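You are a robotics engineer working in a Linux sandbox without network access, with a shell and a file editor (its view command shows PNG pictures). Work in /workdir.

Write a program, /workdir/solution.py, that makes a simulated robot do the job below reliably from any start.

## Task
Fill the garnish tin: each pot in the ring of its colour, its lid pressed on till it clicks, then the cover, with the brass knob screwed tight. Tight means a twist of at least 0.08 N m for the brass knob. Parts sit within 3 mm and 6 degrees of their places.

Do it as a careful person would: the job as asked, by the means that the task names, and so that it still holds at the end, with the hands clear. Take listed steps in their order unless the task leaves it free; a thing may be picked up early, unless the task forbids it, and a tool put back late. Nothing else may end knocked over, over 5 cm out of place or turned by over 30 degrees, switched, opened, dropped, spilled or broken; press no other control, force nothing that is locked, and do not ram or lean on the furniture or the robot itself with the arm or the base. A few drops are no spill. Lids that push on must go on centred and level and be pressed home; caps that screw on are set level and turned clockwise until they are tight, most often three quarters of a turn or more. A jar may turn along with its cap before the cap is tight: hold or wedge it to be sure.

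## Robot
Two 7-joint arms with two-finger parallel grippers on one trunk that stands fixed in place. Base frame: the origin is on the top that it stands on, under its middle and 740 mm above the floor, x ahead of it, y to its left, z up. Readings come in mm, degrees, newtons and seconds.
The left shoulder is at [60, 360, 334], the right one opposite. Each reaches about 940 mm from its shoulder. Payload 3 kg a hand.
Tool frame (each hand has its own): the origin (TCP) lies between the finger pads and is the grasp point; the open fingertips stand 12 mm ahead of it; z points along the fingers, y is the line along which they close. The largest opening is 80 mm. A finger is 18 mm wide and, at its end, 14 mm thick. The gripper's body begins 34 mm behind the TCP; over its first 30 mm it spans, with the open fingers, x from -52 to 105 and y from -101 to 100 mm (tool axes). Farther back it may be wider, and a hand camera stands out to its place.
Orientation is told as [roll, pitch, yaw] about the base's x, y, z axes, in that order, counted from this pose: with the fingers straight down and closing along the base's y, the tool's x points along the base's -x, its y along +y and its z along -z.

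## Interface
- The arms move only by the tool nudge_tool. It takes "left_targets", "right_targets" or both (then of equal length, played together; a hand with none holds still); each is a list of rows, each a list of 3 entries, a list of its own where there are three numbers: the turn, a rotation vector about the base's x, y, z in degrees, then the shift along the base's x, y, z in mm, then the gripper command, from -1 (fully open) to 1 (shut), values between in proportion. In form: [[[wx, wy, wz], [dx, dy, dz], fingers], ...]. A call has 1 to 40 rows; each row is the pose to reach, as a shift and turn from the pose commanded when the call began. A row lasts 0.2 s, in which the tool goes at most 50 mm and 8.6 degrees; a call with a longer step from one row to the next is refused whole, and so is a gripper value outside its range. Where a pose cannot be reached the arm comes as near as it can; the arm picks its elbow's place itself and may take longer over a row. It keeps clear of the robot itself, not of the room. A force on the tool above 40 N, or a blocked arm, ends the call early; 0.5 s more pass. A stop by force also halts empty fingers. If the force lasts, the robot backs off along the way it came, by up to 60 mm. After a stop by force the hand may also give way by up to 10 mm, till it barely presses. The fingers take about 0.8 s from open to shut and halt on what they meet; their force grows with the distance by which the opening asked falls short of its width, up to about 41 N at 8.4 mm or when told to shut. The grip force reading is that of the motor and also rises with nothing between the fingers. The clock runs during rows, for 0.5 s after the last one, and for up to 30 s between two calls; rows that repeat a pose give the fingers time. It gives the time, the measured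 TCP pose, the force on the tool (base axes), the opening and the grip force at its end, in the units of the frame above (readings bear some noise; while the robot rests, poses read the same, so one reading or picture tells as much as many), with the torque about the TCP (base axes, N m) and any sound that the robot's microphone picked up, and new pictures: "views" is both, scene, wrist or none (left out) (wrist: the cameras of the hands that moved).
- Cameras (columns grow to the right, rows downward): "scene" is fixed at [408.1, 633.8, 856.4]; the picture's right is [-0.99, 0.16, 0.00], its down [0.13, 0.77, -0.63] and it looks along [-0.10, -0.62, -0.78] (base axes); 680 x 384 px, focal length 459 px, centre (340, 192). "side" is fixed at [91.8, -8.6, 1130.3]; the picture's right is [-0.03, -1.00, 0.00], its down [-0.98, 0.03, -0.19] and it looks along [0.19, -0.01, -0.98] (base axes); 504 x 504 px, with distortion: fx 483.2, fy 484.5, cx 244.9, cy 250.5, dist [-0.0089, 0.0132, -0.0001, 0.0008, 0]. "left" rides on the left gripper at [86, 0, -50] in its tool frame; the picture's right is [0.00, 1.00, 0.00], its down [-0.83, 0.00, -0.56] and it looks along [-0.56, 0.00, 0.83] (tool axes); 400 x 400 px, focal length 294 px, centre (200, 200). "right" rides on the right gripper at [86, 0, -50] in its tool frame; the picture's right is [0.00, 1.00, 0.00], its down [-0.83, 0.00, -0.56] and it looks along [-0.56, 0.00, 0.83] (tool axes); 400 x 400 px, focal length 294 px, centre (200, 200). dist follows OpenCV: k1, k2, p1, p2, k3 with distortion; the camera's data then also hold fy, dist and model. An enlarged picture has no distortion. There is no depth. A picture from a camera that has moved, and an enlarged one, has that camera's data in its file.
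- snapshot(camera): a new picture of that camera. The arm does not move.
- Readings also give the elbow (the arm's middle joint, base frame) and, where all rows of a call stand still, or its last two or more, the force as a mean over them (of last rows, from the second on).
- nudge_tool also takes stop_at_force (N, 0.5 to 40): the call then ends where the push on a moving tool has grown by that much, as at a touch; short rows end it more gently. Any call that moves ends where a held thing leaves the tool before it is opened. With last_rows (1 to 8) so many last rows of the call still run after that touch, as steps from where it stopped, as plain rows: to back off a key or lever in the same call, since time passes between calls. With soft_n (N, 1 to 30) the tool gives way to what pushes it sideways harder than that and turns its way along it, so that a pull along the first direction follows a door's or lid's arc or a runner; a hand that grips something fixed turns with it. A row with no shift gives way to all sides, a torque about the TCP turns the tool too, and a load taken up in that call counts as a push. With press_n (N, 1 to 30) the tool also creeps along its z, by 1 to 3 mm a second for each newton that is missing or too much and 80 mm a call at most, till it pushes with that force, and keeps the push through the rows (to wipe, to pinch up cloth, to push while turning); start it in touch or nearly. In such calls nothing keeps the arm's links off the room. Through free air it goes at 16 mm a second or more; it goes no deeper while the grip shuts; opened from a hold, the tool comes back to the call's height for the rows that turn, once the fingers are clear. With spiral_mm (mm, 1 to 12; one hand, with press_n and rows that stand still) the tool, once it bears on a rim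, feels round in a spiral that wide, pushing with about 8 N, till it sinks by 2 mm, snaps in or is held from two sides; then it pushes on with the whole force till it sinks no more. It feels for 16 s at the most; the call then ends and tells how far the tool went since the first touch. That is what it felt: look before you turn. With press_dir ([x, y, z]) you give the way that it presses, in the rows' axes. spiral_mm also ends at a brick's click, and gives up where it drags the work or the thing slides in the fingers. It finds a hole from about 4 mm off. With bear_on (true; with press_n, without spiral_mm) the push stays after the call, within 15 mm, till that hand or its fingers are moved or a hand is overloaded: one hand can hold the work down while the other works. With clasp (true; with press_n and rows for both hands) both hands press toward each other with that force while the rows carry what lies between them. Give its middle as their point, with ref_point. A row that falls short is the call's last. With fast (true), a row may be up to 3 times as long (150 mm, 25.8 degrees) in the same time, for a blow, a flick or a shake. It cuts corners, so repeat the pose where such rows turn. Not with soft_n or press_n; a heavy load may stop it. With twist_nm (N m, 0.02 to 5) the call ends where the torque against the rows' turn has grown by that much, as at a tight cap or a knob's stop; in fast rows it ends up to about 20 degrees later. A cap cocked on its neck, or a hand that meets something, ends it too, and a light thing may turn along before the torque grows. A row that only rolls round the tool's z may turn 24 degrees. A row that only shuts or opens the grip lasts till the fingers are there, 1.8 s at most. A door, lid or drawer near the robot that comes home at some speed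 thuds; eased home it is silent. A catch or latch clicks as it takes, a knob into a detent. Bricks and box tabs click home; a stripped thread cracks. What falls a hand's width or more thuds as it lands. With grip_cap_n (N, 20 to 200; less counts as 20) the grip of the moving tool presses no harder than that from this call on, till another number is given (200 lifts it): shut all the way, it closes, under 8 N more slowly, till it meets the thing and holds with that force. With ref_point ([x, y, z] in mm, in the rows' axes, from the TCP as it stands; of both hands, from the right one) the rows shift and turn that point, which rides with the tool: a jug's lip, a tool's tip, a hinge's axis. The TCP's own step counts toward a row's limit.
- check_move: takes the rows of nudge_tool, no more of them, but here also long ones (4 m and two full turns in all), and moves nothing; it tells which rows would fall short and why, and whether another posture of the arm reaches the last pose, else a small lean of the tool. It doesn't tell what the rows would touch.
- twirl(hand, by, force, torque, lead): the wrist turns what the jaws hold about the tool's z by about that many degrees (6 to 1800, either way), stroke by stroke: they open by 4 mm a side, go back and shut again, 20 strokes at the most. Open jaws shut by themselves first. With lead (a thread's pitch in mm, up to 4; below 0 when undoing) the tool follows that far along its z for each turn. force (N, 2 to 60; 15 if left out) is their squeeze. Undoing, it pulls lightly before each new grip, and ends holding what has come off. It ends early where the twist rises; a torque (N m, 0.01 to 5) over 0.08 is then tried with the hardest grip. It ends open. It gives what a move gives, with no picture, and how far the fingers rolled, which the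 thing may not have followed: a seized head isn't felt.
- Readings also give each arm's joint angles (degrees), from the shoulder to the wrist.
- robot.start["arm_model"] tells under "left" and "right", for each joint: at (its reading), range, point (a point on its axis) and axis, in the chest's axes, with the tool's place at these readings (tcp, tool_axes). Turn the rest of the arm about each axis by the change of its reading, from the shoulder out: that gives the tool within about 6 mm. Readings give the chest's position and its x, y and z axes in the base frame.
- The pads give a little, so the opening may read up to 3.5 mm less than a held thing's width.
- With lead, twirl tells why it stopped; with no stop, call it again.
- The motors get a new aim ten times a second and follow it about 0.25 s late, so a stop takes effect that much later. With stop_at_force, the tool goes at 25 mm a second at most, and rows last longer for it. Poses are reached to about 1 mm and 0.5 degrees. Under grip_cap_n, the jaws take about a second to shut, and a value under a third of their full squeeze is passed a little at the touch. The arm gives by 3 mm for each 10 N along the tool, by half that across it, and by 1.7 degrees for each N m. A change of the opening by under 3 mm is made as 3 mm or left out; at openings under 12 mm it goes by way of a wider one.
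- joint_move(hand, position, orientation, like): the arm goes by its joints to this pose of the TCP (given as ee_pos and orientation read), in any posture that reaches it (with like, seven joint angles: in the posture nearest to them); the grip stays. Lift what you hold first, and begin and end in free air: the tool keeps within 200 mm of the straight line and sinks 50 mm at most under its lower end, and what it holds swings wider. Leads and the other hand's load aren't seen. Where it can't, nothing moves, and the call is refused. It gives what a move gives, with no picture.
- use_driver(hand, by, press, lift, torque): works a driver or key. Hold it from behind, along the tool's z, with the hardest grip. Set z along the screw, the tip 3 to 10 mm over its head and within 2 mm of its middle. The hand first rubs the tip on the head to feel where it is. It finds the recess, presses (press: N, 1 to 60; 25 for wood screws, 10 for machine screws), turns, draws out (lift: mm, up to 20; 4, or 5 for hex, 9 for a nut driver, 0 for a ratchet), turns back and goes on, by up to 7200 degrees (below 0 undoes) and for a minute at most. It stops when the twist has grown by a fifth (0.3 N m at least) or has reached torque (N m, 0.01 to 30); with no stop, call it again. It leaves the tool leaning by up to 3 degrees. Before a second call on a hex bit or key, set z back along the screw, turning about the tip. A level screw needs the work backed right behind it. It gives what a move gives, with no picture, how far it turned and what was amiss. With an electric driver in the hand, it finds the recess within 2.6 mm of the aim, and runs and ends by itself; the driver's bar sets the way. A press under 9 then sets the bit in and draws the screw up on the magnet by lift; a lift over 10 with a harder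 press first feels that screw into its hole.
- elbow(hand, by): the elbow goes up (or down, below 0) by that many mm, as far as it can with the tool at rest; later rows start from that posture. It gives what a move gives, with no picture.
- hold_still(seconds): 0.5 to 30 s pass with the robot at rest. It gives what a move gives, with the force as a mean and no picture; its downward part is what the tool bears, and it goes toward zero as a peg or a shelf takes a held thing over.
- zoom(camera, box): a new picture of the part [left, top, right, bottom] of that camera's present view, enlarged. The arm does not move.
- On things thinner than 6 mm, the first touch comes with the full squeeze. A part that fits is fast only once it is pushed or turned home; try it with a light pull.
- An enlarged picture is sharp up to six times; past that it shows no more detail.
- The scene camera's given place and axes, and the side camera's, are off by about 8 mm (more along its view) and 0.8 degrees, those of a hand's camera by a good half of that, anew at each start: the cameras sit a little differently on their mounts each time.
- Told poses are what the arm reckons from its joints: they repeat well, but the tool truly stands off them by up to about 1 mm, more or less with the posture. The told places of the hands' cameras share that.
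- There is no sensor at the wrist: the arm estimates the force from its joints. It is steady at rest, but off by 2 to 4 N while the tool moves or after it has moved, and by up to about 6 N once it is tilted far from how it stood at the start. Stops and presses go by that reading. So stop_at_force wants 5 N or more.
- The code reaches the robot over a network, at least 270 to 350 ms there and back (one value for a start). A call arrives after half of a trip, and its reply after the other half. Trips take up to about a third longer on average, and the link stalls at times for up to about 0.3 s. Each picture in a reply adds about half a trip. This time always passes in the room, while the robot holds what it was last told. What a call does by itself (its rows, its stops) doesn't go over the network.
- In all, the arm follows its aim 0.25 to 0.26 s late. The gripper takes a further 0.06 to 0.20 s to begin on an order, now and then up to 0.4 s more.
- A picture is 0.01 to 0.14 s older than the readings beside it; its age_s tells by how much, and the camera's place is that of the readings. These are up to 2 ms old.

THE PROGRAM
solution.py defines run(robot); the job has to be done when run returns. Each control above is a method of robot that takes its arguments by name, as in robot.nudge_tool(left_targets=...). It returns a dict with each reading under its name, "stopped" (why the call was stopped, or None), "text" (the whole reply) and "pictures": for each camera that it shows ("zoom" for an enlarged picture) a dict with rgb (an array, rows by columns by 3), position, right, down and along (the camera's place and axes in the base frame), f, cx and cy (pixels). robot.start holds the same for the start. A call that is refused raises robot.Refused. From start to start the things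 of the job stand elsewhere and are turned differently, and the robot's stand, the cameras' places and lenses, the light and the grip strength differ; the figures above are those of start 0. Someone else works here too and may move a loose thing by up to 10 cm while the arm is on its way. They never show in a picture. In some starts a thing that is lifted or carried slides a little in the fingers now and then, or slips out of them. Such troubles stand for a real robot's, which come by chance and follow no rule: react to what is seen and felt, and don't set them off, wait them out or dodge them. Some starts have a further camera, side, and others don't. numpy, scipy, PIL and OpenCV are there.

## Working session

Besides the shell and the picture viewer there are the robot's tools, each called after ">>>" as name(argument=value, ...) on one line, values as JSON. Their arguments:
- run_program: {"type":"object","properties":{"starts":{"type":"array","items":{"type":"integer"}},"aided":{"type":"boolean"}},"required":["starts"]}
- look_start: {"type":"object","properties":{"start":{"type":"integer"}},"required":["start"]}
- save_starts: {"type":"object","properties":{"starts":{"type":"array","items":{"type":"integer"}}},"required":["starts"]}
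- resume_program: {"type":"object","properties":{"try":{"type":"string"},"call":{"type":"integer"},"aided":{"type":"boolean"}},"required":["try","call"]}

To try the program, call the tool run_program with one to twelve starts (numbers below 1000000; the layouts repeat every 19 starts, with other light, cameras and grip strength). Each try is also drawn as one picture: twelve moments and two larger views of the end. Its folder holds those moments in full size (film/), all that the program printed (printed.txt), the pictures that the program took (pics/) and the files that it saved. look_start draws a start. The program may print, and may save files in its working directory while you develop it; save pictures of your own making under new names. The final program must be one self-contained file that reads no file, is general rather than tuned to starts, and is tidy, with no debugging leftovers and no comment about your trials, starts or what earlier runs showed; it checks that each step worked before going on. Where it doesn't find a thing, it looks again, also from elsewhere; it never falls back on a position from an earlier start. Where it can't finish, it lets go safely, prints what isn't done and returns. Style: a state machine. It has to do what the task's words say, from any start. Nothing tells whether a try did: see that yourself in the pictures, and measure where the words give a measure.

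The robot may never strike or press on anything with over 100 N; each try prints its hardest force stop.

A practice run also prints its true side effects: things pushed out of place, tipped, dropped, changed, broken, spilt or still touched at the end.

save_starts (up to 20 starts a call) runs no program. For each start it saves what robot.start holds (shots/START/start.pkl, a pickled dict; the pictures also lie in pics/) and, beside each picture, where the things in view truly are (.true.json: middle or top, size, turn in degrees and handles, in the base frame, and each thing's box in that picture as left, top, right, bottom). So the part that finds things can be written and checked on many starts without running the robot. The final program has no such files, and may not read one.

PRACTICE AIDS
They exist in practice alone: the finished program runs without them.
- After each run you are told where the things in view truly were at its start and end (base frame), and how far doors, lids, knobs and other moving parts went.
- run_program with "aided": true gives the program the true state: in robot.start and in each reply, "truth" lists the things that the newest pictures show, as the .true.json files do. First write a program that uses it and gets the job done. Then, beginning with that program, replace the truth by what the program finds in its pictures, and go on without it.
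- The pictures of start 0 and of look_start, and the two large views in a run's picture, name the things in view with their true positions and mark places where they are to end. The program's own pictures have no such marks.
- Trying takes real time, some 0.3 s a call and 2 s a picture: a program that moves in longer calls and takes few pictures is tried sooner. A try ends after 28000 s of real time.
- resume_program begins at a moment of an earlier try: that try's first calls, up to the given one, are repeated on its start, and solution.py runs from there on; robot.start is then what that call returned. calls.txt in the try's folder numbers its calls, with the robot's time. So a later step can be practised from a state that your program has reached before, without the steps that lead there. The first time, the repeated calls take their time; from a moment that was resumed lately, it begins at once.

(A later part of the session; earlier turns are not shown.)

```bash
cd /workdir; cat src/45_close.py src/47_fallen.py src/50_drive.py
```

```text
# ---------------------------------------------------------------------------- close looks

LEAST_MATCH = 0.2
# The round edges that each thing shows: radius, height over its foot, and which half shows
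# (1: away from the camera, -1: toward it, 0: all round).
EDGES = {
    "tin": [(100.0, 60.0, 0), (96.8, 60.0, 0)],
    "ring": [(28.2, 10.0, 1), (28.3, 5.0, -1), (24.7, 8.0, 1), (24.7, 9.3, -1)],
    "pot": [(24.3, 36.6, 0), (22.5, 36.5, 0), (23.7, 2.0, -1)],
    "lid": [(27.0, 9.5, 1), (27.2, 7.0, -1), (7.0, 20.0, 0), (5.7, 10.5, -1)],
    "cover": [(11.1, 24.3, 0), (10.6, 13.0, -1), (88.8, 13.0, 0), (104.3, 13.5, 0)],
    "knob": [(15.0, 23.0, 1), (15.0, 12.0, -1), (15.0, 23.0, -1)],
}


def outline(view, kind, foot):
    """Points on the edges of a thing whose foot is at that place, and the edges' directions."""
    away = bearing(foot[:2] - view.camera()[0][:2])
    points, tangents = [], []
    for radius, z, side in EDGES[kind]:
        span = 70.0 if side else 180.0
        angles = away + 90 * (1 - side) + np.linspace(-span, span, int(span / 4), endpoint=bool(side))
        points.append(foot + at_level(radius * heading(angles), z))
        tangents.append(at_level(heading(angles + 90), 0.0))
    return np.concatenate(points), np.concatenate(tangents)


def edge_match(view, points, tangents, shifts):
    """For each shift of an outline: the share of it that lies along edges in the picture."""
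    scores = []
    for some in np.array_split(shifts, 1 + len(shifts) // 2000):
        moved = points + some[:, None]
        double = 2 * np.radians(bearing(view.project(moved + tangents) - view.project(moved)))
        edges = view.sample(view.edges, moved)
        along = -edges[..., 0] * np.cos(double) - edges[..., 1] * np.sin(double)
        scores.append(along.sum(1) / (edges[..., 2].sum(1) + 0.1 * len(points)))
    return np.concatenate(scores)


def locate(view, kind, guess, foot, reach):
    """Where a thing stands, within reach of the guess, and how well it shows there."""
    for half, step in ((reach, 0.7), (1.0, 0.2)):
        patch = Patch(np.zeros(2), half, step)
        shifts = at_level(patch.xy, 0.0).reshape(-1, 3)
        scores = edge_match(view, *outline(view, kind, np.r_[guess, foot]), shifts)
        shift, score = patch.peak(scores.reshape(patch.xy.shape[:2]))
        guess = guess + shift
    return guess, score


def locate_tin(view, tin, shown, reach):
    """The tin as [x, y, turn] and how well it shows; `shown` is the top thing at each ring."""
    centre, score = locate(view, "tin", tin[:2], 0.0, reach)
    turns = tin[2] + np.arange(-20.0, 20.1, 0.5)
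    places = np.array([ring_centres(np.r_[centre, turn]) for turn in turns])
    fit = 0.0
    for ring in range(1, 7):
        nominal = places[len(turns) // 2, ring]
        edges = outline(view, shown[ring], np.r_[nominal, SEAT[shown[ring]]])
        fit = fit + edge_match(view, *edges, at_level(places[:, ring] - nominal, 0.0))
    return np.r_[centre, turns[fit.argmax()]], score


def hide_load(view, kind, pose):
    """Leave the part that the upright hand holds out of the view."""
    shape = SHAPES[kind]
    rim = pose[:2] + (shape.radius + 1.5) * heading(np.arange(0, 360, 15))
    view.hide_hull(np.vstack([at_level(rim, pose[2] - shape.grip_z + z) for z in (0.0, EDGES[kind][0][1])]))


def load_slide(view, kind, foot):
    """How far a held part has slid down in the fingers; `foot` is where its foot should be."""
    slides = np.arange(-2.0, 14.0, 0.25)
    scores = edge_match(view, *outline(view, kind, foot), np.outer(slides, [0.0, 0.0, -1.0]))
    return slides[scores.argmax()] if scores.max() > 0.75 * LEAST_MATCH else 0.0


# ---------------------------------------------------------------------------- fallen parts

BRASS = (0.15, -0.75)
# How much of a part's score does not depend on its colour, and how well its outline has to fit.
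COLOUR_BLIND = {"pot": 0.3, "lid": 0.8, "cover": 1.0, "knob": 0.3}
LEAST_FIT = {"pot": 0.2, "lid": 0.17, "cover": 0.2, "knob": 0.2}
MOUTH_GRAIN = 0.9


def likeness(view, thing):
    """For each pixel: how much it looks like that thing; of a lid only the dark stem shows."""
    if thing.kind == "lid":
        size = view.focal / 220.0
        dip = cv2.GaussianBlur(view.green, (0, 0), 11 * size) - cv2.GaussianBlur(view.green, (0, 0), 2 * size)
        return np.clip(2 * dip, 0, 1) * view.open
    hue = cv2.GaussianBlur(chroma(view.image), (0, 0), 1.0)
    shade = np.array(BRASS if thing.kind == "knob" else COLOURS.get(thing.colour, COLOURS["white"]))
    nearest = shade * np.clip(hue @ shade / (shade @ shade), 0.8, 1.5)[..., None]
    return np.exp(-0.5 * (norm(hue - nearest) / 0.2) ** 2).astype(np.float32) * view.open


def body_match(view, layers, kind, feet, axes):
    """For each placing of a thing: how well each cylinder's outline lies along edges, and how much is in view."""
    place, frame = view.camera()
    feet, axes = ((feet - place) @ frame).astype(np.float32), (axes @ frame).astype(np.float32)
    level = -(feet * axes).sum(1, keepdims=True)
    toward = -feet - level * axes
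    across = norm(toward)[:, None] + 1e-6
    u = toward / across
    basis = np.stack([feet, axes, u, np.cross(axes, u)], 2)
    cos, sin = heading(np.arange(11.25, 360, 22.5)).T.astype(np.float32)
    matches = []
    for radius, low, high in BODIES[kind]:
        graze = np.minimum(radius / across, 1)
        side = np.sqrt(1 - graze ** 2) * np.repeat(np.float32([-1, 1]), 4)
        along = np.tile(np.linspace(low, high, 9, dtype=np.float32)[1::2], 2)
        points = np.zeros((len(feet), 4, 40), np.float32)
        points[:, 0], points[:, 1] = 1, np.r_[np.full(16, low), np.full(16, high), along]
        points[:, 2:, :32] = radius * np.tile([cos, sin], 2)
        points[:, 2, 32:], points[:, 3, 32:] = radius * graze, radius * side
        steps = np.zeros((4, 40), np.float32)
        steps[2:, :32], steps[1, 32:] = radius * np.pi / 8 * np.tile([-sin, cos], 2), (high - low) / 4
        shows = np.hstack([(level < low) | (cos > graze), (level > high) | (cos > graze), side != 0])
        (x, y, z), (dx, dy, dz) = np.moveaxis(basis @ points, 1, 0), np.moveaxis(basis @ steps, 1, 0)
        z = np.maximum(z, 20)
        x, y = x / z, y / z
        dx, dy = dx - x * dz, dy - y * dz
        length = np.hypot(dx, dy) + 1e-6
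        column, row = (np.float32(view.focal) * w + np.float32(c) for w, c in zip((x, y), view.middle))
        seen = cv2.remap(layers, column, row, cv2.INTER_LINEAR)
        response = (seen[..., 0] * (dy * dy - dx * dx) - seen[..., 1] * 2 * dx * dy) / length
        total = (length * shows).sum(1)
        matches.append([(response * shows).sum(1) / total, (seen[..., 2] * length * shows).sum(1) / total])
    return np.moveaxis(matches, 1, 0)


def hide_outline(view, kind, foot):
    """Leave the edges of a known thing out of the view."""
    points, tangents = outline(view, kind, foot)
    half = 0.075 * norm(points[:, :2] - foot[:2])[:, None] * tangents
    if view.depth(foot) > 60:
        dashes = view.project(np.stack([points - half, points + half], 1))
        cv2.polylines(view.open, dashes.astype(np.int32), False, 0, 4)
        vars(view).pop("edges", None)
    if kind == "lid":
        view.hide([foot + [0.0, 0.0, 15.0]], [9.0])


def hide_furniture(view, room):
    """Leave out of the view all that does not lie against the table."""
    pixels = np.moveaxis(np.indices(view.open.shape)[::-1], 0, -1)
    view.open *= room.on_table(view.on_level(pixels, 0.0))


def grain(views, foot, axis):
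    """How rough the top of a pot so placed looks beside the pictures' noise; the garnish is, the bottom is not."""
    middle = foot + 35.0 * axis
    disc = middle + Patch(np.zeros(2), 11.0, 1.0).xy @ square_to(axis)
    evidence = []
    for view in views:
        detail = norm(cv2.GaussianBlur(view.image, (0, 0), 0.8) - cv2.GaussianBlur(view.image, (0, 0), 1.8))
        shown = max(unit(view.camera()[0] - middle) @ axis - 0.35, 0) * view.sample(view.open, disc).mean()
        roughness = np.log(np.median(view.sample(detail, disc)) / np.percentile(detail, 25) + 0.1)
        evidence.append((shown * (roughness - MOUTH_GRAIN), shown))
    return pooled(evidence, 0.1)


class Seeker:
    """Finds a part that may lie any way round, by stirring and sifting a swarm of guesses.

    A guess is an axis and a heart: the middle of the last of the part's cylinders."""
    ROUNDS = ((3000, 3.0), (2000, 2.5), (1000, 2.0), (600, 1.5), (400, 1.2), (200, 0.9), (100, 0.6), (100, 0.3))

    def __init__(self, views, thing, room):
        self.views, self.kind, self.room = views, thing.kind, room
        radius, low, high = BODIES[thing.kind][-1]
        self.heart = (low + high) / 2
        self.extent = np.hypot(thing.shape.radius, self.heart)
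        self.likes = [cv2.GaussianBlur(np.dstack([likeness(view, thing), view.open]), (0, 0), radius / 3)
                      for view in views]
        self.girth = min(radius, (high - low) / 2)
        self.random = np.random.default_rng(0)

    def colour(self, hearts):
        return pooled((view.sample(like, hearts.reshape(-1, 100, 3)).reshape(-1, 2).T
                       for view, like in zip(self.views, self.likes)), 1.0)

    def resting_z(self, axes):
        return lowest_point(self.kind, axes) + self.heart * axes[:, 2]

    def perched(self, hearts):
        return self.room.parts_gap(hearts) < self.extent

    def fit(self, hearts, axes, blur):
        layers = [cv2.GaussianBlur(view.edges, (0, 0), blur) for view in self.views]
        chunks = np.array_split(np.stack([hearts - self.heart * axes, axes]), 1 + len(axes) // 2000, 1)
        return np.concatenate([
            pooled((body_match(view, layer, self.kind, *chunk) for view, layer in zip(self.views, layers)), 1.5).mean(0)
            for chunk in chunks])

    def score(self, hearts, axes, blur):
        over = hearts[:, 2] - self.resting_z(axes)
        borne = (over > -3) & ((over < 3) | self.perched(hearts)) & self.room.on_table(hearts[:, :2])
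        apart = self.room.solid_gap(hearts) > self.girth - 4 - 2 * blur
        return self.fit(hearts, axes, blur) * (COLOUR_BLIND[self.kind] + self.colour(hearts)) * (borne & apart)

    def first_guesses(self, xy, reach, count=150000):
        hearts = np.r_[xy, 50.0] + self.random.uniform(-1, 1, (5 * count, 3)) * [reach, reach, 45.0]
        weight = (self.colour(hearts) ** 3 + 0.003) * ((hearts[:, 2] < 30) | self.perched(hearts))
        hearts = hearts[self.random.choice(len(hearts), count, p=weight / weight.sum())]
        axes = unit(self.random.normal(0, 1, (count, 3)))
        hearts[:, 2] = np.maximum(hearts[:, 2] * self.perched(hearts), self.resting_z(axes))
        return hearts, axes

    def find(self, xy, reach):
        """The part's foot and axis, within reach of xy, and how well its outline fits there."""
        hearts, axes = self.first_guesses(xy, reach)
        for keep, blur in self.ROUNDS:
            order = np.argsort(-self.score(hearts, axes, blur))
            niches = np.c_[hearts / (2.5 * blur), axes * 4 / blur].round()[order]
            best = np.resize(order[np.sort(np.unique(niches, axis=0, return_index=True)[1])], keep)
            stir = blur * self.random.normal(0, 1, (2, 16, keep, 3))
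            stir[:, 0] = 0.0
            hearts = (hearts[best] + stir[0]).reshape(-1, 3)
            axes = unit(axes[best] + stir[1] / max(BODIES[self.kind][0][0], 15)).reshape(-1, 3)
            axes[-keep:] *= -1
        best = self.score(hearts, axes, 0.3).argmax()
        heart, axis = hearts[best], axes[best]
        fit = self.fit(heart[None], axis[None], 0.3)[0]
        if self.kind == "pot":
            axis = max(axis, -axis, key=lambda way: grain(self.views, heart - self.heart * way, way))
        return heart - self.heart * axis, axis, fit

# ---------------------------------------------------------------------------- moving the arms

class Arms:
    """The robot's controls, in poses and postures, with its latest readings."""

    def __init__(self, robot, room):
        self.robot, self.room = robot, room
        self.reading = robot.start
        self.asked = {hand: FULL_OPEN for hand in HANDS}
        self.mount = {hand: np.zeros(6) for hand in HANDS}
        self.clicked = False
        self.random = np.random.default_rng(0)

    def call(self, control, **arguments):
        try:
            reply = getattr(self.robot, control)(**arguments)
        except self.robot.Refused as refusal:
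            raise Refusal(f"{control} was refused: {refusal}") from refusal
        if "left_ee_pos" in reply:
            self.reading = reply
        self.clicked |= any(line.startswith("heard") and ("snap" in line or "click" in line)
                            for line in reply["text"].splitlines())
        return reply

    def read(self, hand, name):
        return np.array(self.reading[f"{hand}_{name}"], float)

    def joints(self, hand):
        return self.read(hand, "joint angles")

    def axes(self, hand):
        turn = Rotation.from_euler("xyz", self.read(hand, "orientation"), degrees=True)
        return turn.as_matrix() @ DOWN

    def pose(self, hand, near_yaw=None):
        """The measured pose; unless told otherwise, its yaw counts the wrist's full turns too."""
        if near_yaw is None:
            near_yaw = SIDE[hand] * self.joints(hand) @ [1, 0, 1, 0, -1, 0, -1]
        return pose_from(self.read(hand, "ee_pos"), self.axes(hand), near_yaw)

    def look(self, hand):
        picture = self.call("snapshot", camera=hand)["pictures"][hand]
        joints = {arm: self.joints(arm) for arm in HANDS}
        return View(picture, hand, self.mount[hand], joints, self.read(hand, "opening"))

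    # Straight moves

    def rows(self, hand, turns, shifts):
        fingers = 1 - 2 * self.asked[hand] / FULL_OPEN
        return {f"{hand}_targets": [[w.tolist(), d.tolist(), fingers] for w, d in zip(turns, shifts)]}

    def rows_to(self, hand, path):
        turns = Rotation.from_matrix(axes_of(path) @ self.axes(hand).T).as_rotvec(degrees=True)
        return self.rows(hand, turns, path[:, :3] - self.read(hand, "ee_pos"))

    def can_follow(self, hand, corners):
        path = subdivide([self.pose(hand, corners[0][3]), *corners], 120.0, 30.0)
        path = path[np.linspace(0, len(path) - 1, min(len(path), 40)).round().astype(int)]
        return "fall short" not in self.call("check_move", **self.rows_to(hand, path))["text"]

    def nudge(self, hand, *corners, step=40.0, turn=7.5, rest=0, **options):
        """Go through the poses in straight lines; gives the last reply."""
        path = subdivide([self.pose(hand, corners[0][3]), *corners], step, turn)
        path = np.vstack([path] + [path[-1]] * rest)
        for rows in np.array_split(path, int(np.ceil(len(path) / (40 if options else 20)))):
            reply = self.call("nudge_tool", **self.rows_to(hand, rows), **options)
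            if "left the tool" in (reply["stopped"] or ""):
                raise Trouble("the part slipped out of the fingers")
            if reply["stopped"] or norm(self.read(hand, "ee_pos") - rows[-1, :3]) > 5:
                break
        return reply

    def move(self, hand, *corners, **options):
        """Go through the poses in free air and make sure of arriving."""
        reply = self.nudge(hand, *corners, rest=1, **options)
        miss = self.pose(hand, corners[-1][3]) - corners[-1]
        if reply["stopped"] or norm(miss[:3]) > 2.5 or norm(miss[3:]) > 2.5:
            raise Blocked(f"the {hand} hand did not arrive ({reply['stopped'] or 'out of reach'})")

    def lift(self, hand, dz=0.0, rest=1, **options):
        """Go straight up by dz, then stay for some rows; gives the reply."""
        count = int(dz // 25) + 1
        shifts = np.outer(np.minimum(np.arange(1, count + rest + 1) / count, 1), [0.0, 0.0, dz])
        return self.call("nudge_tool", **self.rows(hand, 0 * shifts, shifts), **options)

    def rise(self, hand, z):
        if self.pose(hand)[2] < z - 3:
            self.lift(hand, z - self.pose(hand)[2])

    def set_fingers(self, hand, opening, **options):
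        self.asked[hand] = opening
        self.lift(hand, rest=3, **options)
        return float(self.read(hand, "opening"))

    def feel_toward(self, hand, pose, beyond=0.0, step=5.0, force=8):
        """Go gently to the pose, or beyond, but stop at a touch; gives how far above it the hand ends."""
        height = np.inf
        for _ in range(4):
            reply = self.nudge(hand, shifted(pose, dz=-beyond), step=step, rest=1, stop_at_force=force)
            before, height = height, self.pose(hand)[2] - pose[2]
            if not reply["stopped"] or height < beyond / 2 or before - height < 0.6:
                break
        return height

    def touch_down(self, hand, pose):
        """Lower the load until it bears; gives how far above the pose that is."""
        if self.pose(hand)[2] > pose[2] + 12 and self.feel_toward(hand, shifted(pose, dz=8.0)) > 2:
            return self.pose(hand)[2] - pose[2]
        return self.feel_toward(hand, pose, beyond=4.0, step=2.0, force=6)

    def press(self, hand, force, **options):
        """Push along the fingers, then take the push off again."""
        self.lift(hand, rest=8, press_n=force, **options)
        self.ease(hand)

    def ease(self, hand):
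        push = self.read(hand, "ft_force")[2]
        if push > 4:
            self.lift(hand, 0.3 * (push - 2))

    # Moves by the joints

    def gaps(self, hand, q):
        return self.room.gaps(hand, np.atleast_2d(q), self.joints(OTHER[hand]), finger_balls(self.asked[hand]))

    def swing_is_clear(self, hand, a, b, least):
        q = np.linspace(a, b, 3 + int(abs(b - a).max() / 4))
        tool = joint_frames(hand, q)[1][:, 6]
        stray = norm(tool - np.linspace(tool[0], tool[-1], len(q))).max()
        if stray > 160 or tool[:, 2].min() < tool[[0, -1], 2].min() - 30:
            return False
        centres, radii = arm_balls(hand, q, finger_balls(self.asked[hand]))
        lowest = (centres[..., 2] - radii)[:, MOVING_BALLS].min(1)
        if lowest.min() < min(lowest[0] - 8, 80):
            return False
        from_ends = np.minimum(abs(q - a).max(1), abs(q - b).max(1))
        return (self.gaps(hand, q) > np.minimum(least + 0.5 * from_ends[:, None], (3.0, 25.0, 25.0))).all()

    def ways(self, hand, start, goal):
        """Chains of postures from start to goal along which the arm touches nothing."""
        least = self.gaps(hand, np.array([start, goal])).min(0) - 2

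        def clear(a, b):
            return self.swing_is_clear(hand, a, b, least)

        def stopovers(a, b, count):
            share = self.random.uniform(0.1, 0.9, (count, 1))
            lift = self.random.uniform(0, 1, (count, 1)) * [0, -40, 0, -10, 0, 35, 0]
            q = a + share * (b - a) + lift + self.random.normal(0, 12, (count, 7))
            q = q[joint_slack(q) > 6]
            return q[np.argsort(norm(q - a) + norm(q - b))]

        if clear(start, goal):
            yield [goal]
        for via in stopovers(start, goal, 60):
            if clear(start, via) and clear(via, goal):
                yield [via, goal]
        middle = (start + goal) / 2
        firsts = list(itertools.islice((q for q in stopovers(start, middle, 120) if clear(start, q)), 10))
        lasts = list(itertools.islice((q for q in stopovers(middle, goal, 120) if clear(q, goal)), 10))
        for first, last in itertools.product(firsts, lasts):
            if clear(first, last):
                yield [first, last, goal]

    def swing(self, hand, goal):
        """Go to a posture round whatever is in the way; tells whether the arm got there."""
        for attempt in range(3):
            way = next(itertools.islice(self.ways(hand, self.joints(hand), goal), attempt, None), None)
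            try:
                for q in way or ():
                    axes, origins = joint_frames(hand, q)
                    angles = Rotation.from_matrix(axes[6] @ DOWN).as_euler("xyz", degrees=True)
                    reply = self.call("joint_move", hand=hand, position=origins[6].tolist(),
                                      orientation=angles.tolist(), like=q.tolist())
                    if reply["stopped"]:
                        raise Trouble(f"the {hand} arm was stopped on its way ({reply['stopped']})")
                return way is not None
            except Refusal:
                continue
        return False

    def park(self, hand):
        """Fold the arm away to its side; from a cramped place it first rises."""
        for _ in range(3):
            if abs(self.joints(hand) - PARKED).max() < 12 or self.swing(hand, PARKED):
                return
            self.lift(hand, 60.0)
        raise Trouble(f"the {hand} arm found no way to its resting place")

    def reach(self, hand, pose):
        """Bring the empty hand to the pose in its easiest posture; tells whether that could be done."""
        q = postures(hand, pose)
        if len(q):
            q = q[(self.gaps(hand, q) > (3.0, 15.0, 15.0)).all(1)]
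        return len(q) > 0 and self.swing(hand, q[awkwardness(q).argmin()])
```

```bash
cd /workdir; cat src/55_plan.py
```

```text
# ---------------------------------------------------------------------------- planning

HOVER_Z = 110.0
CARRY_CLEARANCE = 48.0
LOOK_Z = {"pot": 110.0, "lid": 110.0, "cover": 150.0, "knob": 135.0}
TILTS = ((0,), (12, -12), (24, -24), (34, -34), (44,), (54,))
# Gaps to the robot, the parts and the furniture: near a part, on the way, and what may be given up.
NEAR_GAPS = np.array([0.0, 4.0, 4.0])
WAY_GAPS = np.array([0.0, 10.0, 12.0])
SLACKS = np.array([(0.0, 0.0, 0.0), (6.0, 2.0, 6.0), (12.0, 3.0, 12.0), (26.0, 4.0, 18.0)])
# A fallen part is let go leaning by one of these angles at most. It rights itself from those
# under 90; from the larger ones an upturned part falls onto its side, to be turned further next time.
LEANS = {"pot": (22, 34, 44, 104, 118, 180), "lid": (12, 30, 48, 62, 148, 180),
         "cover": (6, 22, 44), "knob": (14, 24, 104, 118, 180)}
RESCUE_TILTS = (0, 12, -12, 24, -24, 34, 44)


@dataclass
class Grip:
    """A hand's pose at a part, the jaws' opening, the widths they may shut to, and the tilt for letting go."""
    hand: str
    pose: np.ndarray
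    opening: float
    widths: tuple
    last_tilt: float
    cost: float = 0.0


@dataclass
class Plan:
    """How a thing is fetched: the posture at the hover, the way down to it, and the way on.

    The route leads from over the grip to the pose in which the thing is let go: in the tin,
    or else `aside`."""
    thing: Thing
    grip: Grip
    posture: np.ndarray
    descent: list
    route: list
    aside: bool


def grip_height(shape, tilt):
    """How far over its foot a part is gripped, so that leaning fingers stay as high as upright ones."""
    cos, sin = heading(abs(tilt))
    return shape.grip_z + 9 * sin - 12 * (1 - cos)


def standing_grips(thing, tilts):
    shape = thing.shape
    widths = (shape.grip_width - 3, shape.grip_width + 3)
    return [Grip(hand, make_pose(thing.xy, grip_height(shape, tilt), yaw, tilt), shape.opening, widths, tilt)
            for hand, tilt, yaw in itertools.product(HANDS, tilts, range(0, 360, 15))]


def fallen_grips(thing, most_lean, least_z):
    """The grips on a fallen part after which the hand can lean so that the part leans no more than that."""
    shape, (foot, axis) = thing.shape, thing.lie
    by_stem = thing.kind == "cover" or (thing.kind == "lid" and lean_of(axis) < 100)
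    radius, low, high = max(BODIES[thing.kind])
    last_tilts = np.array(sorted(range(-26, 74, 2), key=abs), float)
    grips = []
    for tilt, yaw in itertools.product(RESCUE_TILTS, bearing(axis) + np.arange(0, 360, 15)):
        held = axis @ axes_of(make_pose(foot, 0.0, yaw, tilt))
        leans = lean_of(rot_y(last_tilts) @ DOWN @ held)
        askew = abs(held[1])
        if leans.min() > most_lean or (by_stem and (askew > 0.16 or held[2] > 0.1)):
            continue
        if by_stem:
            place = foot + axis * (grip_height(shape, lean_of(-held)) + 12 * askew)
            width, opening = shape.grip_width + 3, shape.release + 1
        else:
            place = foot + axis * (low + high) / 2 + 3 * UP
            place[2] = max(place[2], foot[2] - lowest_point(thing.kind, axis) + 19, least_z)
            width = 2 * radius * np.sqrt(1 - askew ** 2) + (high - low) * askew
            opening = width + 9
        last_tilt = last_tilts[(leans <= most_lean).argmax()]
        cost = 3 * askew * np.sqrt(1.1 - askew ** 2) + (abs(tilt) + abs(last_tilt)) / 80
        grips += [Grip(hand, np.r_[place, yaw, tilt], opening, (7.0, width + 3), last_tilt, cost) for hand in HANDS]
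    return grips


def in_hand(thing, grip):
    """The foot and axis of a gripped part in the tool's frame."""
    foot, axis = thing.placing
    return np.array([foot - grip.pose[:3], axis]) @ axes_of(grip.pose)


def load_balls(thing, grip):
    """Balls that cover the shut fingers and the lower edge of their load; both edges, if it has fallen."""
    radius, (foot, axis) = thing.shape.radius, in_hand(thing, grip)
    angles = np.linspace(0, 360, int(radius / 4) + 3, endpoint=False)
    edge = foot + (radius - 7) * heading(angles) @ square_to(axis)
    heights = {7.0, max(max(BODIES[thing.kind])[2] - 7, 7.0) if thing.lie else 7.0}
    balls = [(6, *(ball + z * axis), 8) for ball in edge for z in heights]
    return np.vstack([finger_balls(grip.widths[1] - 3), balls])


def set_down_poses(thing, grip, xy):
    """The poses in which the gripped part touches the table at that spot, or the hand nearly does."""
    z = grip.pose[2]
    if thing.lie:
        upward = (rot_y(grip.last_tilt) @ DOWN)[2]
        foot, axis = in_hand(thing, grip) @ (rot_y(grip.last_tilt) @ DOWN).T
        hand = LINKS[HAND_BALLS, 4] - LINKS[HAND_BALLS, 1:4] @ upward
        z = max(lowest_point(thing.kind, axis) - foot[2], 17.0, hand.max() + 6)
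    return [make_pose(xy, z, yaw, grip.last_tilt) for yaw in range(0, 360, 45)]


def goals_for(kind, tin, ring):
    """The poses in which a part sits in its place at a ring with room for the fingers."""
    turns = range(0, 360, 30)
    if kind == "pot":
        turns = (0, 180) if ring else range(0, 360, 60)
    elif kind == "lid" and ring:
        turns = (0, 30, 150, 180, 210, 330)
    z = SEAT[kind] + SHAPES[kind].grip_z
    return [make_pose(ring_centres(tin)[ring], z, tin[2] + 60 * (ring - 1) + turn) for turn in turns]


class Planner:
    """Finds grips and ways for one arm while the other is parked."""

    def __init__(self, room):
        self.room = room
        self.slack = SLACKS[0]
        self.failures, self.bad_spots = [], []

    def rule_out(self, plan):
        """Do not try this grip, or one much like it, again."""
        self.failures.append(plan.grip)

    def ruled_out(self, grip):
        return any(grip.hand == bad.hand and grip.pose[4] == bad.pose[4] and norm(grip.pose[:3] - bad.pose[:3]) < 10
                   and abs(wrap(grip.pose[3] - bad.pose[3])) < 20 for bad in self.failures)

    def posture(self, hand, pose, opening, ignore):
        """The best posture for a pose, and what it costs; the fingers may touch the things to ignore."""
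        q = postures(hand, pose)
        q = q[np.argsort(awkwardness(q))[:24]]
        if not len(q):
            return None, np.inf
        gaps = self.room.gaps(hand, q, PARKED, finger_balls(opening), ignore)
        cost = awkwardness(q) + np.maximum(1 - gaps / 25, 0) ** 2 @ [1, 2, 2]
        cost[(gaps < NEAR_GAPS - self.slack).any(1)] = np.inf
        return q[cost.argmin()], cost.min()

    def passable(self, hand, q, corners, extra, ignore, margins):
        """The posture at the end of a path that the arm can follow without touching, or None."""
        path = subdivide(corners, 25.0, 10.0)
        trace = follow(hand, q, path)
        if trace is None:
            return None
        gaps = self.room.gaps(hand, np.vstack([q, trace]), PARKED, extra, ignore)
        at_first = gaps[0] - 1.5 + 0.1 * norm(path[:, :2] - corners[0][:2])[:, None]
        return trace[-1] if (gaps[1:] >= np.minimum(margins - self.slack, at_first)).all() else None

    def usable(self, thing, grips, favourite):
        """Those of the grips that an arm can take, the best first."""
        grips = [grip for grip in grips if not self.ruled_out(grip)]
        costs = [self.posture(grip.hand, grip.pose, grip.opening, [thing])[1] + grip.cost
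                 + 0.3 * (grip.hand != favourite) + (norm(thing.xy - SHOULDER[grip.hand][:2]) / 720) ** 6
                 for grip in grips]
        return [grips[index] for index in np.argsort(costs) if costs[index] < np.inf]

    def attainable(self, thing, hand, goals):
        """Those of the goals at which the arm has room."""
        ignore = [thing, self.room.things[0]]
        return [goal for goal in goals if self.posture(hand, goal, thing.shape.release, ignore)[1] < np.inf]

    def descent(self, thing, grip):
        """A clear way down to a grip, and the postures at its top and at its end."""
        above = shifted(grip.pose, dz=max(thing.top + 26 - grip.pose[2], 18.0))
        outward = bearing(thing.xy - SHOULDER[grip.hand][:2])
        hovers = []
        for offset, turn in ((0, 0), (30, 0), (60, 0), (30, 180), (40, 90), (40, -90)):
            xy = grip.pose[:2] + offset * heading(outward + turn)
            hover = make_pose(xy, max(HOVER_Z, above[2] + 35), *grip.pose[3:])
            q, cost = self.posture(grip.hand, hover, grip.opening, [thing])
            hovers.append((cost + offset / 60, hover, q))
            if hovers[0][0] < 0.6:
                break
        for cost, hover, q in sorted(hovers, key=lambda entry: entry[0])[:3]:
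            if cost == np.inf:
                break
            corners = [hover, above, grip.pose]
            low = self.passable(grip.hand, q, corners, finger_balls(grip.opening), [thing], NEAR_GAPS)
            if low is not None:
                return corners, q, low
        return None, None, None

    def route(self, thing, grip, q, descent, goals):
        """A way from the grip to one of the goals, straight or round the arm's foot, and low if it can be."""
        hand, (hover, above, _) = grip.hand, descent
        load = load_balls(thing, grip)
        way_gaps = WAY_GAPS + [0.7 * self.slack[0], 0.0, 0.0]
        for z in (hover[2],) if thing.lie else (grip.pose[2] + CARRY_CLEARANCE, hover[2]):
            start = above + (hover - above) * (z - above[2]) / (hover[2] - above[2])
            lifted = self.passable(hand, q, [grip.pose, above, start], load, [thing], NEAR_GAPS)
            if lifted is None:
                break
            for corners, goal, tins in self.courses(thing, hand, start, goals):
                end = self.passable(hand, lifted, corners, load, [thing], way_gaps)
                if end is not None:
                    end = self.passable(hand, end, [corners[-1], goal], load, [thing, *tins], NEAR_GAPS)
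                if end is not None and joint_slack(end) > 6:
                    return [above, *corners, goal]
        return None

    def courses(self, thing, hand, start, goals):
        """Lines from the start to over a goal, which climb only to get over the tin."""
        base, tin = SHOULDER[hand][:2], self.room.things[0]
        first, last = bearing(start[:2] - base), bearing(goals[0][:2] - base)
        tins = [tin] if norm(tin.xy - goals[0][:2]) < 80 else []
        turned = [shifted(goal, turn=start[3] + wrap(goal[3] - start[3]) + extra - goal[3])
                  for goal in goals for extra in (-360, 0, 360)]
        turned.sort(key=lambda goal: abs(goal[3] - start[3] - last + first))
        for radius, lateness, goal in itertools.product((0, 360, 450), (1, 3), turned[:5]):
            arc = base + radius * heading(np.linspace(first, last, 2 + int(abs(last - first) / 25)))
            bends = [make_pose(xy, start[2], *start[3:]) for xy in [*arc[:-1 if radius else 0], goal[:2]]]
            corners = np.vstack([start, subdivide([start, *bends], 30.0)])
            share = np.cumsum(norm(np.diff(corners[:, :2], axis=0)) + 1e-6)
            to_tin = norm(corners[1:, :2] - tin.xy) - tin.shape.radius - thing.shape.radius
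            corners[1:, 2] = np.interp(to_tin, [20, 70], [max(LOOK_Z[thing.kind], start[2]), start[2]])
            corners[1:, 3:] += np.outer((share / share[-1]) ** lateness, goal[3:] - start[3:])
            yield list(corners), goal, tins

    def free_spots(self, thing, hand, near):
        """Bare places where a thing can be put down and gripped afresh, the handiest first."""
        radius = thing.shape.radius
        points = at_level(GRID_XY, 15.0)
        clear = np.minimum(self.room.parts_gap(points, [thing]), self.room.furniture_gap(points) - 40) - radius
        reach = {arm: norm(GRID_XY - SHOULDER[arm][:2]) for arm in HANDS}
        good = ((ndimage.distance_transform_edt(self.room.bare) * CELL > radius + 15) & (clear > 22)
                & (np.minimum(*reach.values()) > 270) & (reach[hand] > 350) & (reach[hand] < 680)
                & (norm(GRID_XY) > radius + 190))
        cost = norm(GRID_XY - near) - 4 * np.minimum(clear, 80)
        spots = []
        for xy in GRID_XY[good][np.argsort(cost[good])]:
            if len(spots) < 5 and all(norm(xy - spot) > 80 for spot in spots + self.bad_spots):
                spots.append(xy)
        return spots

    def handy_spots(self, thing, hand, goals):
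        """The free spots from which an upright hand can take the thing on to the goals."""
        candidates, spots = self.free_spots(thing, hand, thing.xy), []
        origin, thing.lie = (thing.xy, thing.lie), None
        for thing.xy in candidates:
            if len(spots) < 3 and self.fetch(thing, goals, standing_grips(thing, (0,)), hand):
                spots.append(thing.xy)
        thing.xy, thing.lie = origin
        return spots

    def fetch(self, thing, goals, grips, favourite):
        """A plan to take a thing to one of the goals; if it has fallen or the fingers lean, to a free spot."""
        spots, tries = {}, dict.fromkeys(HANDS, 0)
        seats = {hand: self.attainable(thing, hand, goals) for hand in HANDS}
        for grip in self.usable(thing, grips if any(seats.values()) else [], favourite):
            tries[grip.hand] += 1
            corners, high, low = self.descent(thing, grip) if tries[grip.hand] <= 8 else (None,) * 3
            if corners is None:
                continue
            aside = bool(thing.lie or grip.pose[4])
            if aside and grip.hand not in spots:
                spots[grip.hand] = self.handy_spots(thing, grip.hand, goals)
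            choices = [seats[grip.hand]] if not aside else (
                self.attainable(thing, grip.hand, set_down_poses(thing, grip, xy)) for xy in spots[grip.hand])
            for ends in choices:
                route = ends and self.route(thing, grip, low, corners, ends)
                if route:
                    return Plan(thing, grip, high, corners, route, aside)
        return None

    def choose(self, wishes, favourite):
        """A plan for the first of the wishes, each a thing and its goals, that is easiest to meet."""
        for self.slack, tilts in itertools.product(SLACKS, TILTS):
            for thing, goals in wishes:
                plan = self.fetch(thing, goals, standing_grips(thing, tilts), favourite)
                if plan:
                    return plan
        return None

    def rescue(self, thing, goals, favourite):
        """A plan to take a fallen part to a free spot, and to leave it there as upright as can be."""
        tin = self.room.things[0]
        least_z = 34.0 * (norm(thing.xy - tin.xy) < tin.shape.radius)
        for slacks in (SLACKS[:2], SLACKS[2:]):
            for lean, self.slack in itertools.product(LEANS[thing.kind], slacks):
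                plan = self.fetch(thing, goals, fallen_grips(thing, lean, least_z), favourite)
                if plan:
                    return plan
        return None
```

```bash
cd /workdir; sed -n 1,300p src/60_job.py
```

```text
# ---------------------------------------------------------------------------- the job

# Where the right hand looks over the table from; the left hand's poses mirror these.
SURVEY = np.array([
    (130, -680, 370, 90, 10), (340, -620, 370, 150, 10), (400, -520, 370, 50, 10),
    (430, -230, 370, 20, 10), (380, -330, 370, 180, 14), (260, -110, 370, 200, 10),
    (600, -70, 380, 180, 14), (600, -330, 380, 180, 14), (560, -600, 370, 155, 14)], float)
# Looks round a place: yaw, height, and how far the hand stands back from it.
TIN_LOOKS = ((170, 150, 20), (90, 230, 60), (60, 150, 20), (-20, 150, 20))
SEARCH_LOOKS = ((180, 200, 15), (90, 200, 15), (0, 200, 15), (-90, 200, 15))
SEARCH_REACH = 140.0
TIGHT_TWIST, KNOB_PUSH, LONGEST_STROKE = 0.3, 12, 270.0
CAREFUL_STEP, FIRM_GRIP = 16.0, 200
MOST_STEPS, MOST_TROUBLES, MOST_SURVEYS, MOST_SEARCHES = 400, 25, 5, 25


class Job:
    """The state machine: each state is a method that does one step and gives the next state."""

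    def __init__(self, robot):
        self.room = Room()
        self.arms = Arms(robot, self.room)
        self.planner = Planner(self.room)
        self.hand = "right"
        self.views, self.stock = [], []
        self.tin = None
        self.ring_colours = []
        self.shown = ["ring"] * 7
        self.covered = self.knob_on = self.tight = False
        self.plan = self.ring = self.seat = self.held = self.lost = self.strokes = None
        self.surveys = self.searches = self.troubles = 0

    def run(self):
        state, steps = self.survey, 0
        while state and steps < MOST_STEPS and self.troubles < MOST_TROUBLES:
            steps += 1
            try:
                state = state()
            except Trouble as trouble:
                print(f"Trouble: {trouble}.")
                self.troubles += 1
                state = self.recover
        self.finish()

    # What is known

    def wanted(self):
        """How many parts of each kind are still to go in, in the order of the job."""
        return {"pot": self.shown.count("ring"), "lid": 7 - self.shown.count("lid"),
                "cover": int(not self.covered), "knob": int(not self.knob_on)}

    def ring_for(self, thing):
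        if thing.kind == "pot":
            return self.ring_colours.index(thing.colour)
        return self.shown.index("pot") if thing.kind == "lid" else 0

    def set_tin(self, tin):
        self.tin = tin
        others = [thing for thing in self.room.things if thing.kind not in TINS]
        self.room.things = [Thing("closed tin" if self.covered else "tin", tin[:2]), *others]
        self.room.contents = [(tin[:2], 100.0, 63.0 if self.covered else 10.0)] + [
            (foot[:2], radius, foot[2] + top) for kind, foot in self.fitted() if kind != "ring"
            for radius, _, top in BODIES[kind]]

    def fitted(self):
        """The kind and the foot of all that is in or on the tin."""
        stack = ["ring", "pot", "lid"]
        inside = [(kind, np.r_[xy, SEAT[kind]]) for xy, top in zip(ring_centres(self.tin), self.shown)
                  for kind in stack[:stack.index(top) + 1]]
        return inside + [("cover", np.r_[self.tin[:2], SEAT["cover"]])] * self.covered

    def note_fitted(self, kind):
        if kind in ("pot", "lid"):
            self.shown[self.ring] = kind
        self.covered |= kind == "cover"
        self.knob_on |= kind == "knob"
        self.surveys = 0
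        self.set_tin(self.tin)

    def lose(self, thing):
        """Note that it is no longer known how that part lies."""
        self.room.things = [other for other in self.room.things if other is not thing]
        self.lost = thing

    def map_room(self, things):
        heights, bare = carve(self.views, things)
        self.room.set_heights(heights)
        self.room.set_bare(bare)

    def spot_tin(self, views, patch):
        """Find the tin wherever it is on the patch; its turn is taken to have changed little."""
        xy, score = spot_tin(views, patch, "cover" if self.covered else self.shown[0])
        if score < 0.25:
            raise Trouble("the tin is not to be seen")
        turn = 0.0 if self.tin is None else self.tin[2]
        if not self.covered:
            seen = tin_turn(views, xy, [TOP_CIRCLE[top] for top in set(self.shown[1:])])
            turn += (seen - turn + 30) % 60 - 30
        if self.tin is None or norm(xy - self.tin[:2]) > 10:
            self.set_tin(np.r_[xy, turn])

    def track_tin(self, view):
        """Bring the tin's place up to date from a close look; tells whether it was there."""
        if self.covered:
            xy, score = locate(view, "cover", self.tin[:2], SEAT["cover"], 12.0)
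            tin = np.r_[xy, self.tin[2]]
        else:
            tin, score = locate_tin(view, self.tin, self.shown, 12.0)
        if score > LEAST_MATCH:
            self.set_tin(tin)
        return score > LEAST_MATCH

    def take_over(self, hand):
        """Make that hand the working one, with the other arm out of the way."""
        self.arms.park(OTHER[hand])
        self.hand = hand

    def look_round(self, hand, xy, looks):
        """Views of a place from several sides, as many as that hand can take."""
        self.take_over(hand)
        self.arms.set_fingers(hand, FULL_OPEN)
        views = []
        for yaw, z, back in looks:
            ways = SIDE[hand] * (yaw + np.array([0, 30, -30]))
            poses = (make_pose(xy - back * heading(way), z + up, way) for up in (0, 60) for way in ways)
            if any(self.arms.reach(hand, pose) for pose in poses):
                views.append(self.arms.look(hand))
        return views

    def search_views(self, xy, looks):
        """Views round a place, by the handier arm first, in which all that is known is left out."""
        views = []
        for hand in sorted(HANDS, key=lambda hand: abs(norm(xy - SHOULDER[hand][:2]) - 480) - 100 * (hand == self.hand)):
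            if len(views) <= len(looks) // 2:
                views += self.look_round(hand, xy, np.multiply(looks, [SIDE[hand], 1, 1]))
        known = self.fitted() + [(thing.kind, thing.placing[0]) for thing in self.room.things]
        for view in views:
            hide_furniture(view, self.room)
            for kind, foot in known:
                hide_outline(view, "tin" if kind in TINS else kind, foot)
        return views

    def seek(self, xy):
        """Look round a place for the lost part, and more closely at what may be it; tells whether it is found."""
        thing, views = self.lost, self.search_views(xy, SEARCH_LOOKS)
        for _ in range(3 if len(views) > 1 else 0):
            foot, axis, fit = Seeker(views, thing, self.room).find(xy, SEARCH_REACH)
            if fit < 0.7 * LEAST_FIT[thing.kind]:
                break
            middle = foot + axis * thing.shape.height / 2
            close = self.search_views(middle[:2], [(bearing(axis) + turn, middle[2] + 115, 45) for turn in (0, 180)])
            foot, axis, fit = Seeker(views + close, thing, self.room).find(middle[:2], 15.0)
            if fit > LEAST_FIT[thing.kind]:
                self.note_found(foot, axis)
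                return True
            for view in views:
                view.hide([middle], [20.0])
        return False

    def note_found(self, foot, axis):
        """Sort out whether the lost part is in its place, stands on the table or has fallen."""
        thing, self.lost = self.lost, None
        off = foot - np.r_[ring_centres(self.tin)[self.ring], SEAT[thing.kind]]
        level = lean_of(axis) < 7
        if (level and norm(off[:2]) < 3.5 and -4 < off[2] < (10 if thing.kind == "knob" else 3.5)
                and (thing.kind != "lid" or self.arms.clicked)):
            self.note_fitted(thing.kind)
            return
        thing.xy = foot[:2] + axis[:2] * thing.shape.height / 2
        stands = level and foot[2] < 5 and norm(thing.xy - self.tin[:2]) > 100
        thing.lie = None if stands else (foot, axis)
        self.room.things.append(thing)
        self.map_room(self.room.things + self.stock)

    # States: finding things

    def survey(self):
        """Look over the whole table with both hands, from other places each time."""
        self.surveys += 1
        if self.surveys > MOST_SURVEYS:
            return None
        arms, self.views = self.arms, []
        for hand in HANDS:
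            arms.rise(hand, 390.0 if self.tin is None else 170.0)
        for hand in (self.hand, OTHER[self.hand]):
            self.take_over(hand)
            arms.set_fingers(hand, FULL_OPEN)
            poses = SURVEY + bool(self.surveys > 1 or self.ring_colours) * arms.random.uniform(-1, 1, SURVEY.shape) * [50, 50, 0, 25, 0]
            poses = poses * [1, SIDE[hand], 1, SIDE[hand], 1]
            self.views += [arms.look(hand) for pose in poses if arms.reach(hand, pose)]
        mark_table(self.views)
        self.spot_tin(self.views, Patch(TABLE_MIDDLE, TABLE_HALF, 4.0))
        return self.take_stock if self.ring_colours else self.calibrate

    def calibrate(self):
        """Look at the empty tin from all sides, to learn the cameras' mounts and the rings' colours."""
        arms, close = self.arms, []
        self.map_room(self.room.things)
        for hand in (self.hand, OTHER[self.hand]):
            views = self.look_round(hand, self.tin[:2], TIN_LOOKS)
            arms.mount[hand][:] = 0.0
            tin, share = calibrate(views, self.tin[:2]) if len(views) > 2 else (None, 0.0)
            if share < 0.5:
                arms.mount[hand][:] = 0.0
                raise Trouble(f"the {hand} camera could not be calibrated on the tin")
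            self.set_tin(tin)
            close += views
        self.ring_colours = name_colours([ring_tint(close, xy) for xy in ring_centres(self.tin)], list(COLOURS))
        self.views += close
        mark_table(self.views)
        return self.take_stock

    def take_stock(self):
        """Find the loose parts in the survey, and map what else stands about."""
        tin = self.room.things[0]
        parts = find_parts(self.views, tin, self.wanted())
        pots = [part for part in parts if part.kind == "pot"]
        if pots:
            missing = [colour for colour, top in zip(self.ring_colours, self.shown) if top == "ring"]
            for pot, colour in zip(pots, name_colours([pot_tint(self.views, pot.xy) for pot in pots], missing)):
                pot.colour = colour
        self.room.things = [tin, *parts]
        self.map_room(self.room.things)
        self.stock = [replace(thing) for thing in self.room.things]
        if self.lost and sum(part.kind == self.lost.kind for part in parts) < self.wanted()[self.lost.kind]:
            return self.search_widely
        self.lost = None
        return self.choose

    def search(self):
        """Look for the lost part round its last place, however it may lie."""
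        self.searches += 1
        if self.searches > MOST_SEARCHES:
            return None
        self.arms.rise(self.hand, 150.0)
        return self.choose if self.seek(self.lost.xy) else self.survey

    def search_widely(self):
        """Look farther afield for a lost part that the survey has missed as well."""
        places = self.lost.xy + np.vstack([np.zeros(2), 200.0 * heading(np.arange(0, 360, 60))])
        if not any(self.seek(xy) for xy in places if xy[0] > 0):
            print(f"The {self.lost.kind} is not to be found; looking again.")
            return self.survey
        return self.choose

    # States: moving one part

    def choose(self):
        """Plan the next part: the middle pot, the other pots, the lids, the cover, the knob."""
        kind = next((kind for kind, count in self.wanted().items() if count), None)
        if kind is None:
            return self.return_to_knob
        things = [thing for thing in self.room.things if thing.kind == kind]
        things.sort(key=lambda thing: norm(thing.xy - [400.0, -300.0 * SIDE[self.hand]]))
        wishes = [(thing, goals_for(kind, self.tin, self.ring_for(thing))) for thing in things]
        middle = [wish for wish in wishes if kind == "pot" and self.ring_for(wish[0]) == 0]
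        fallen = next((wish for wish in wishes if wish[0].lie), None)
        self.plan = (self.planner.rescue(*fallen, self.hand) if fallen else
                     self.planner.choose(middle, self.hand) or self.planner.choose(wishes, self.hand))
        if self.plan is None and fallen:
            self.lose(fallen[0])
            raise Trouble(f"there is no room to grip the fallen {kind}")
        if self.plan is None:
            print(f"No {kind} is {'within reach' if things else 'to be seen'}; looking again.")
            return self.survey
        self.ring = self.ring_for(self.plan.thing)
        return self.approach

    def sight(self, reach):
        """Look closely at the standing part that is to be gripped; gives how far it is from where it was."""
        thing = self.plan.thing
        if thing.lie:
            return 0.0
        view = self.arms.look(self.hand)
        xy, score = locate(view, thing.kind, thing.xy, 0.0, reach)
        if score < LEAST_MATCH or (thing.kind == "pot" and grain([view], np.r_[xy, 0.0], UP) < -0.3):
            self.lose(thing)
            raise Trouble(f"the {thing.kind} does not stand where it was")
        change, thing.xy = xy - thing.xy, xy
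        self.plan.descent[1:] = [shifted(pose, *change) for pose in self.plan.descent[1:]]
        self.plan.route[0] = self.plan.descent[1]
        return norm(change)

    def approach(self):
        """Hover over the part and see exactly where it is."""
        arms, plan = self.arms, self.plan
        self.take_over(plan.grip.hand)
        arms.set_fingers(self.hand, plan.grip.opening)
        if arms.swing(self.hand, plan.posture):
            if self.sight(14.0) > 6:
                return self.choose
            if arms.can_follow(self.hand, plan.descent[1:] + plan.route):
                return self.grasp
        self.planner.rule_out(plan)
        return self.choose

    def grasp(self):
        """Go down to the part, see that it is still there, and grip it."""
        arms, plan, thing = self.arms, self.plan, self.plan.thing
```

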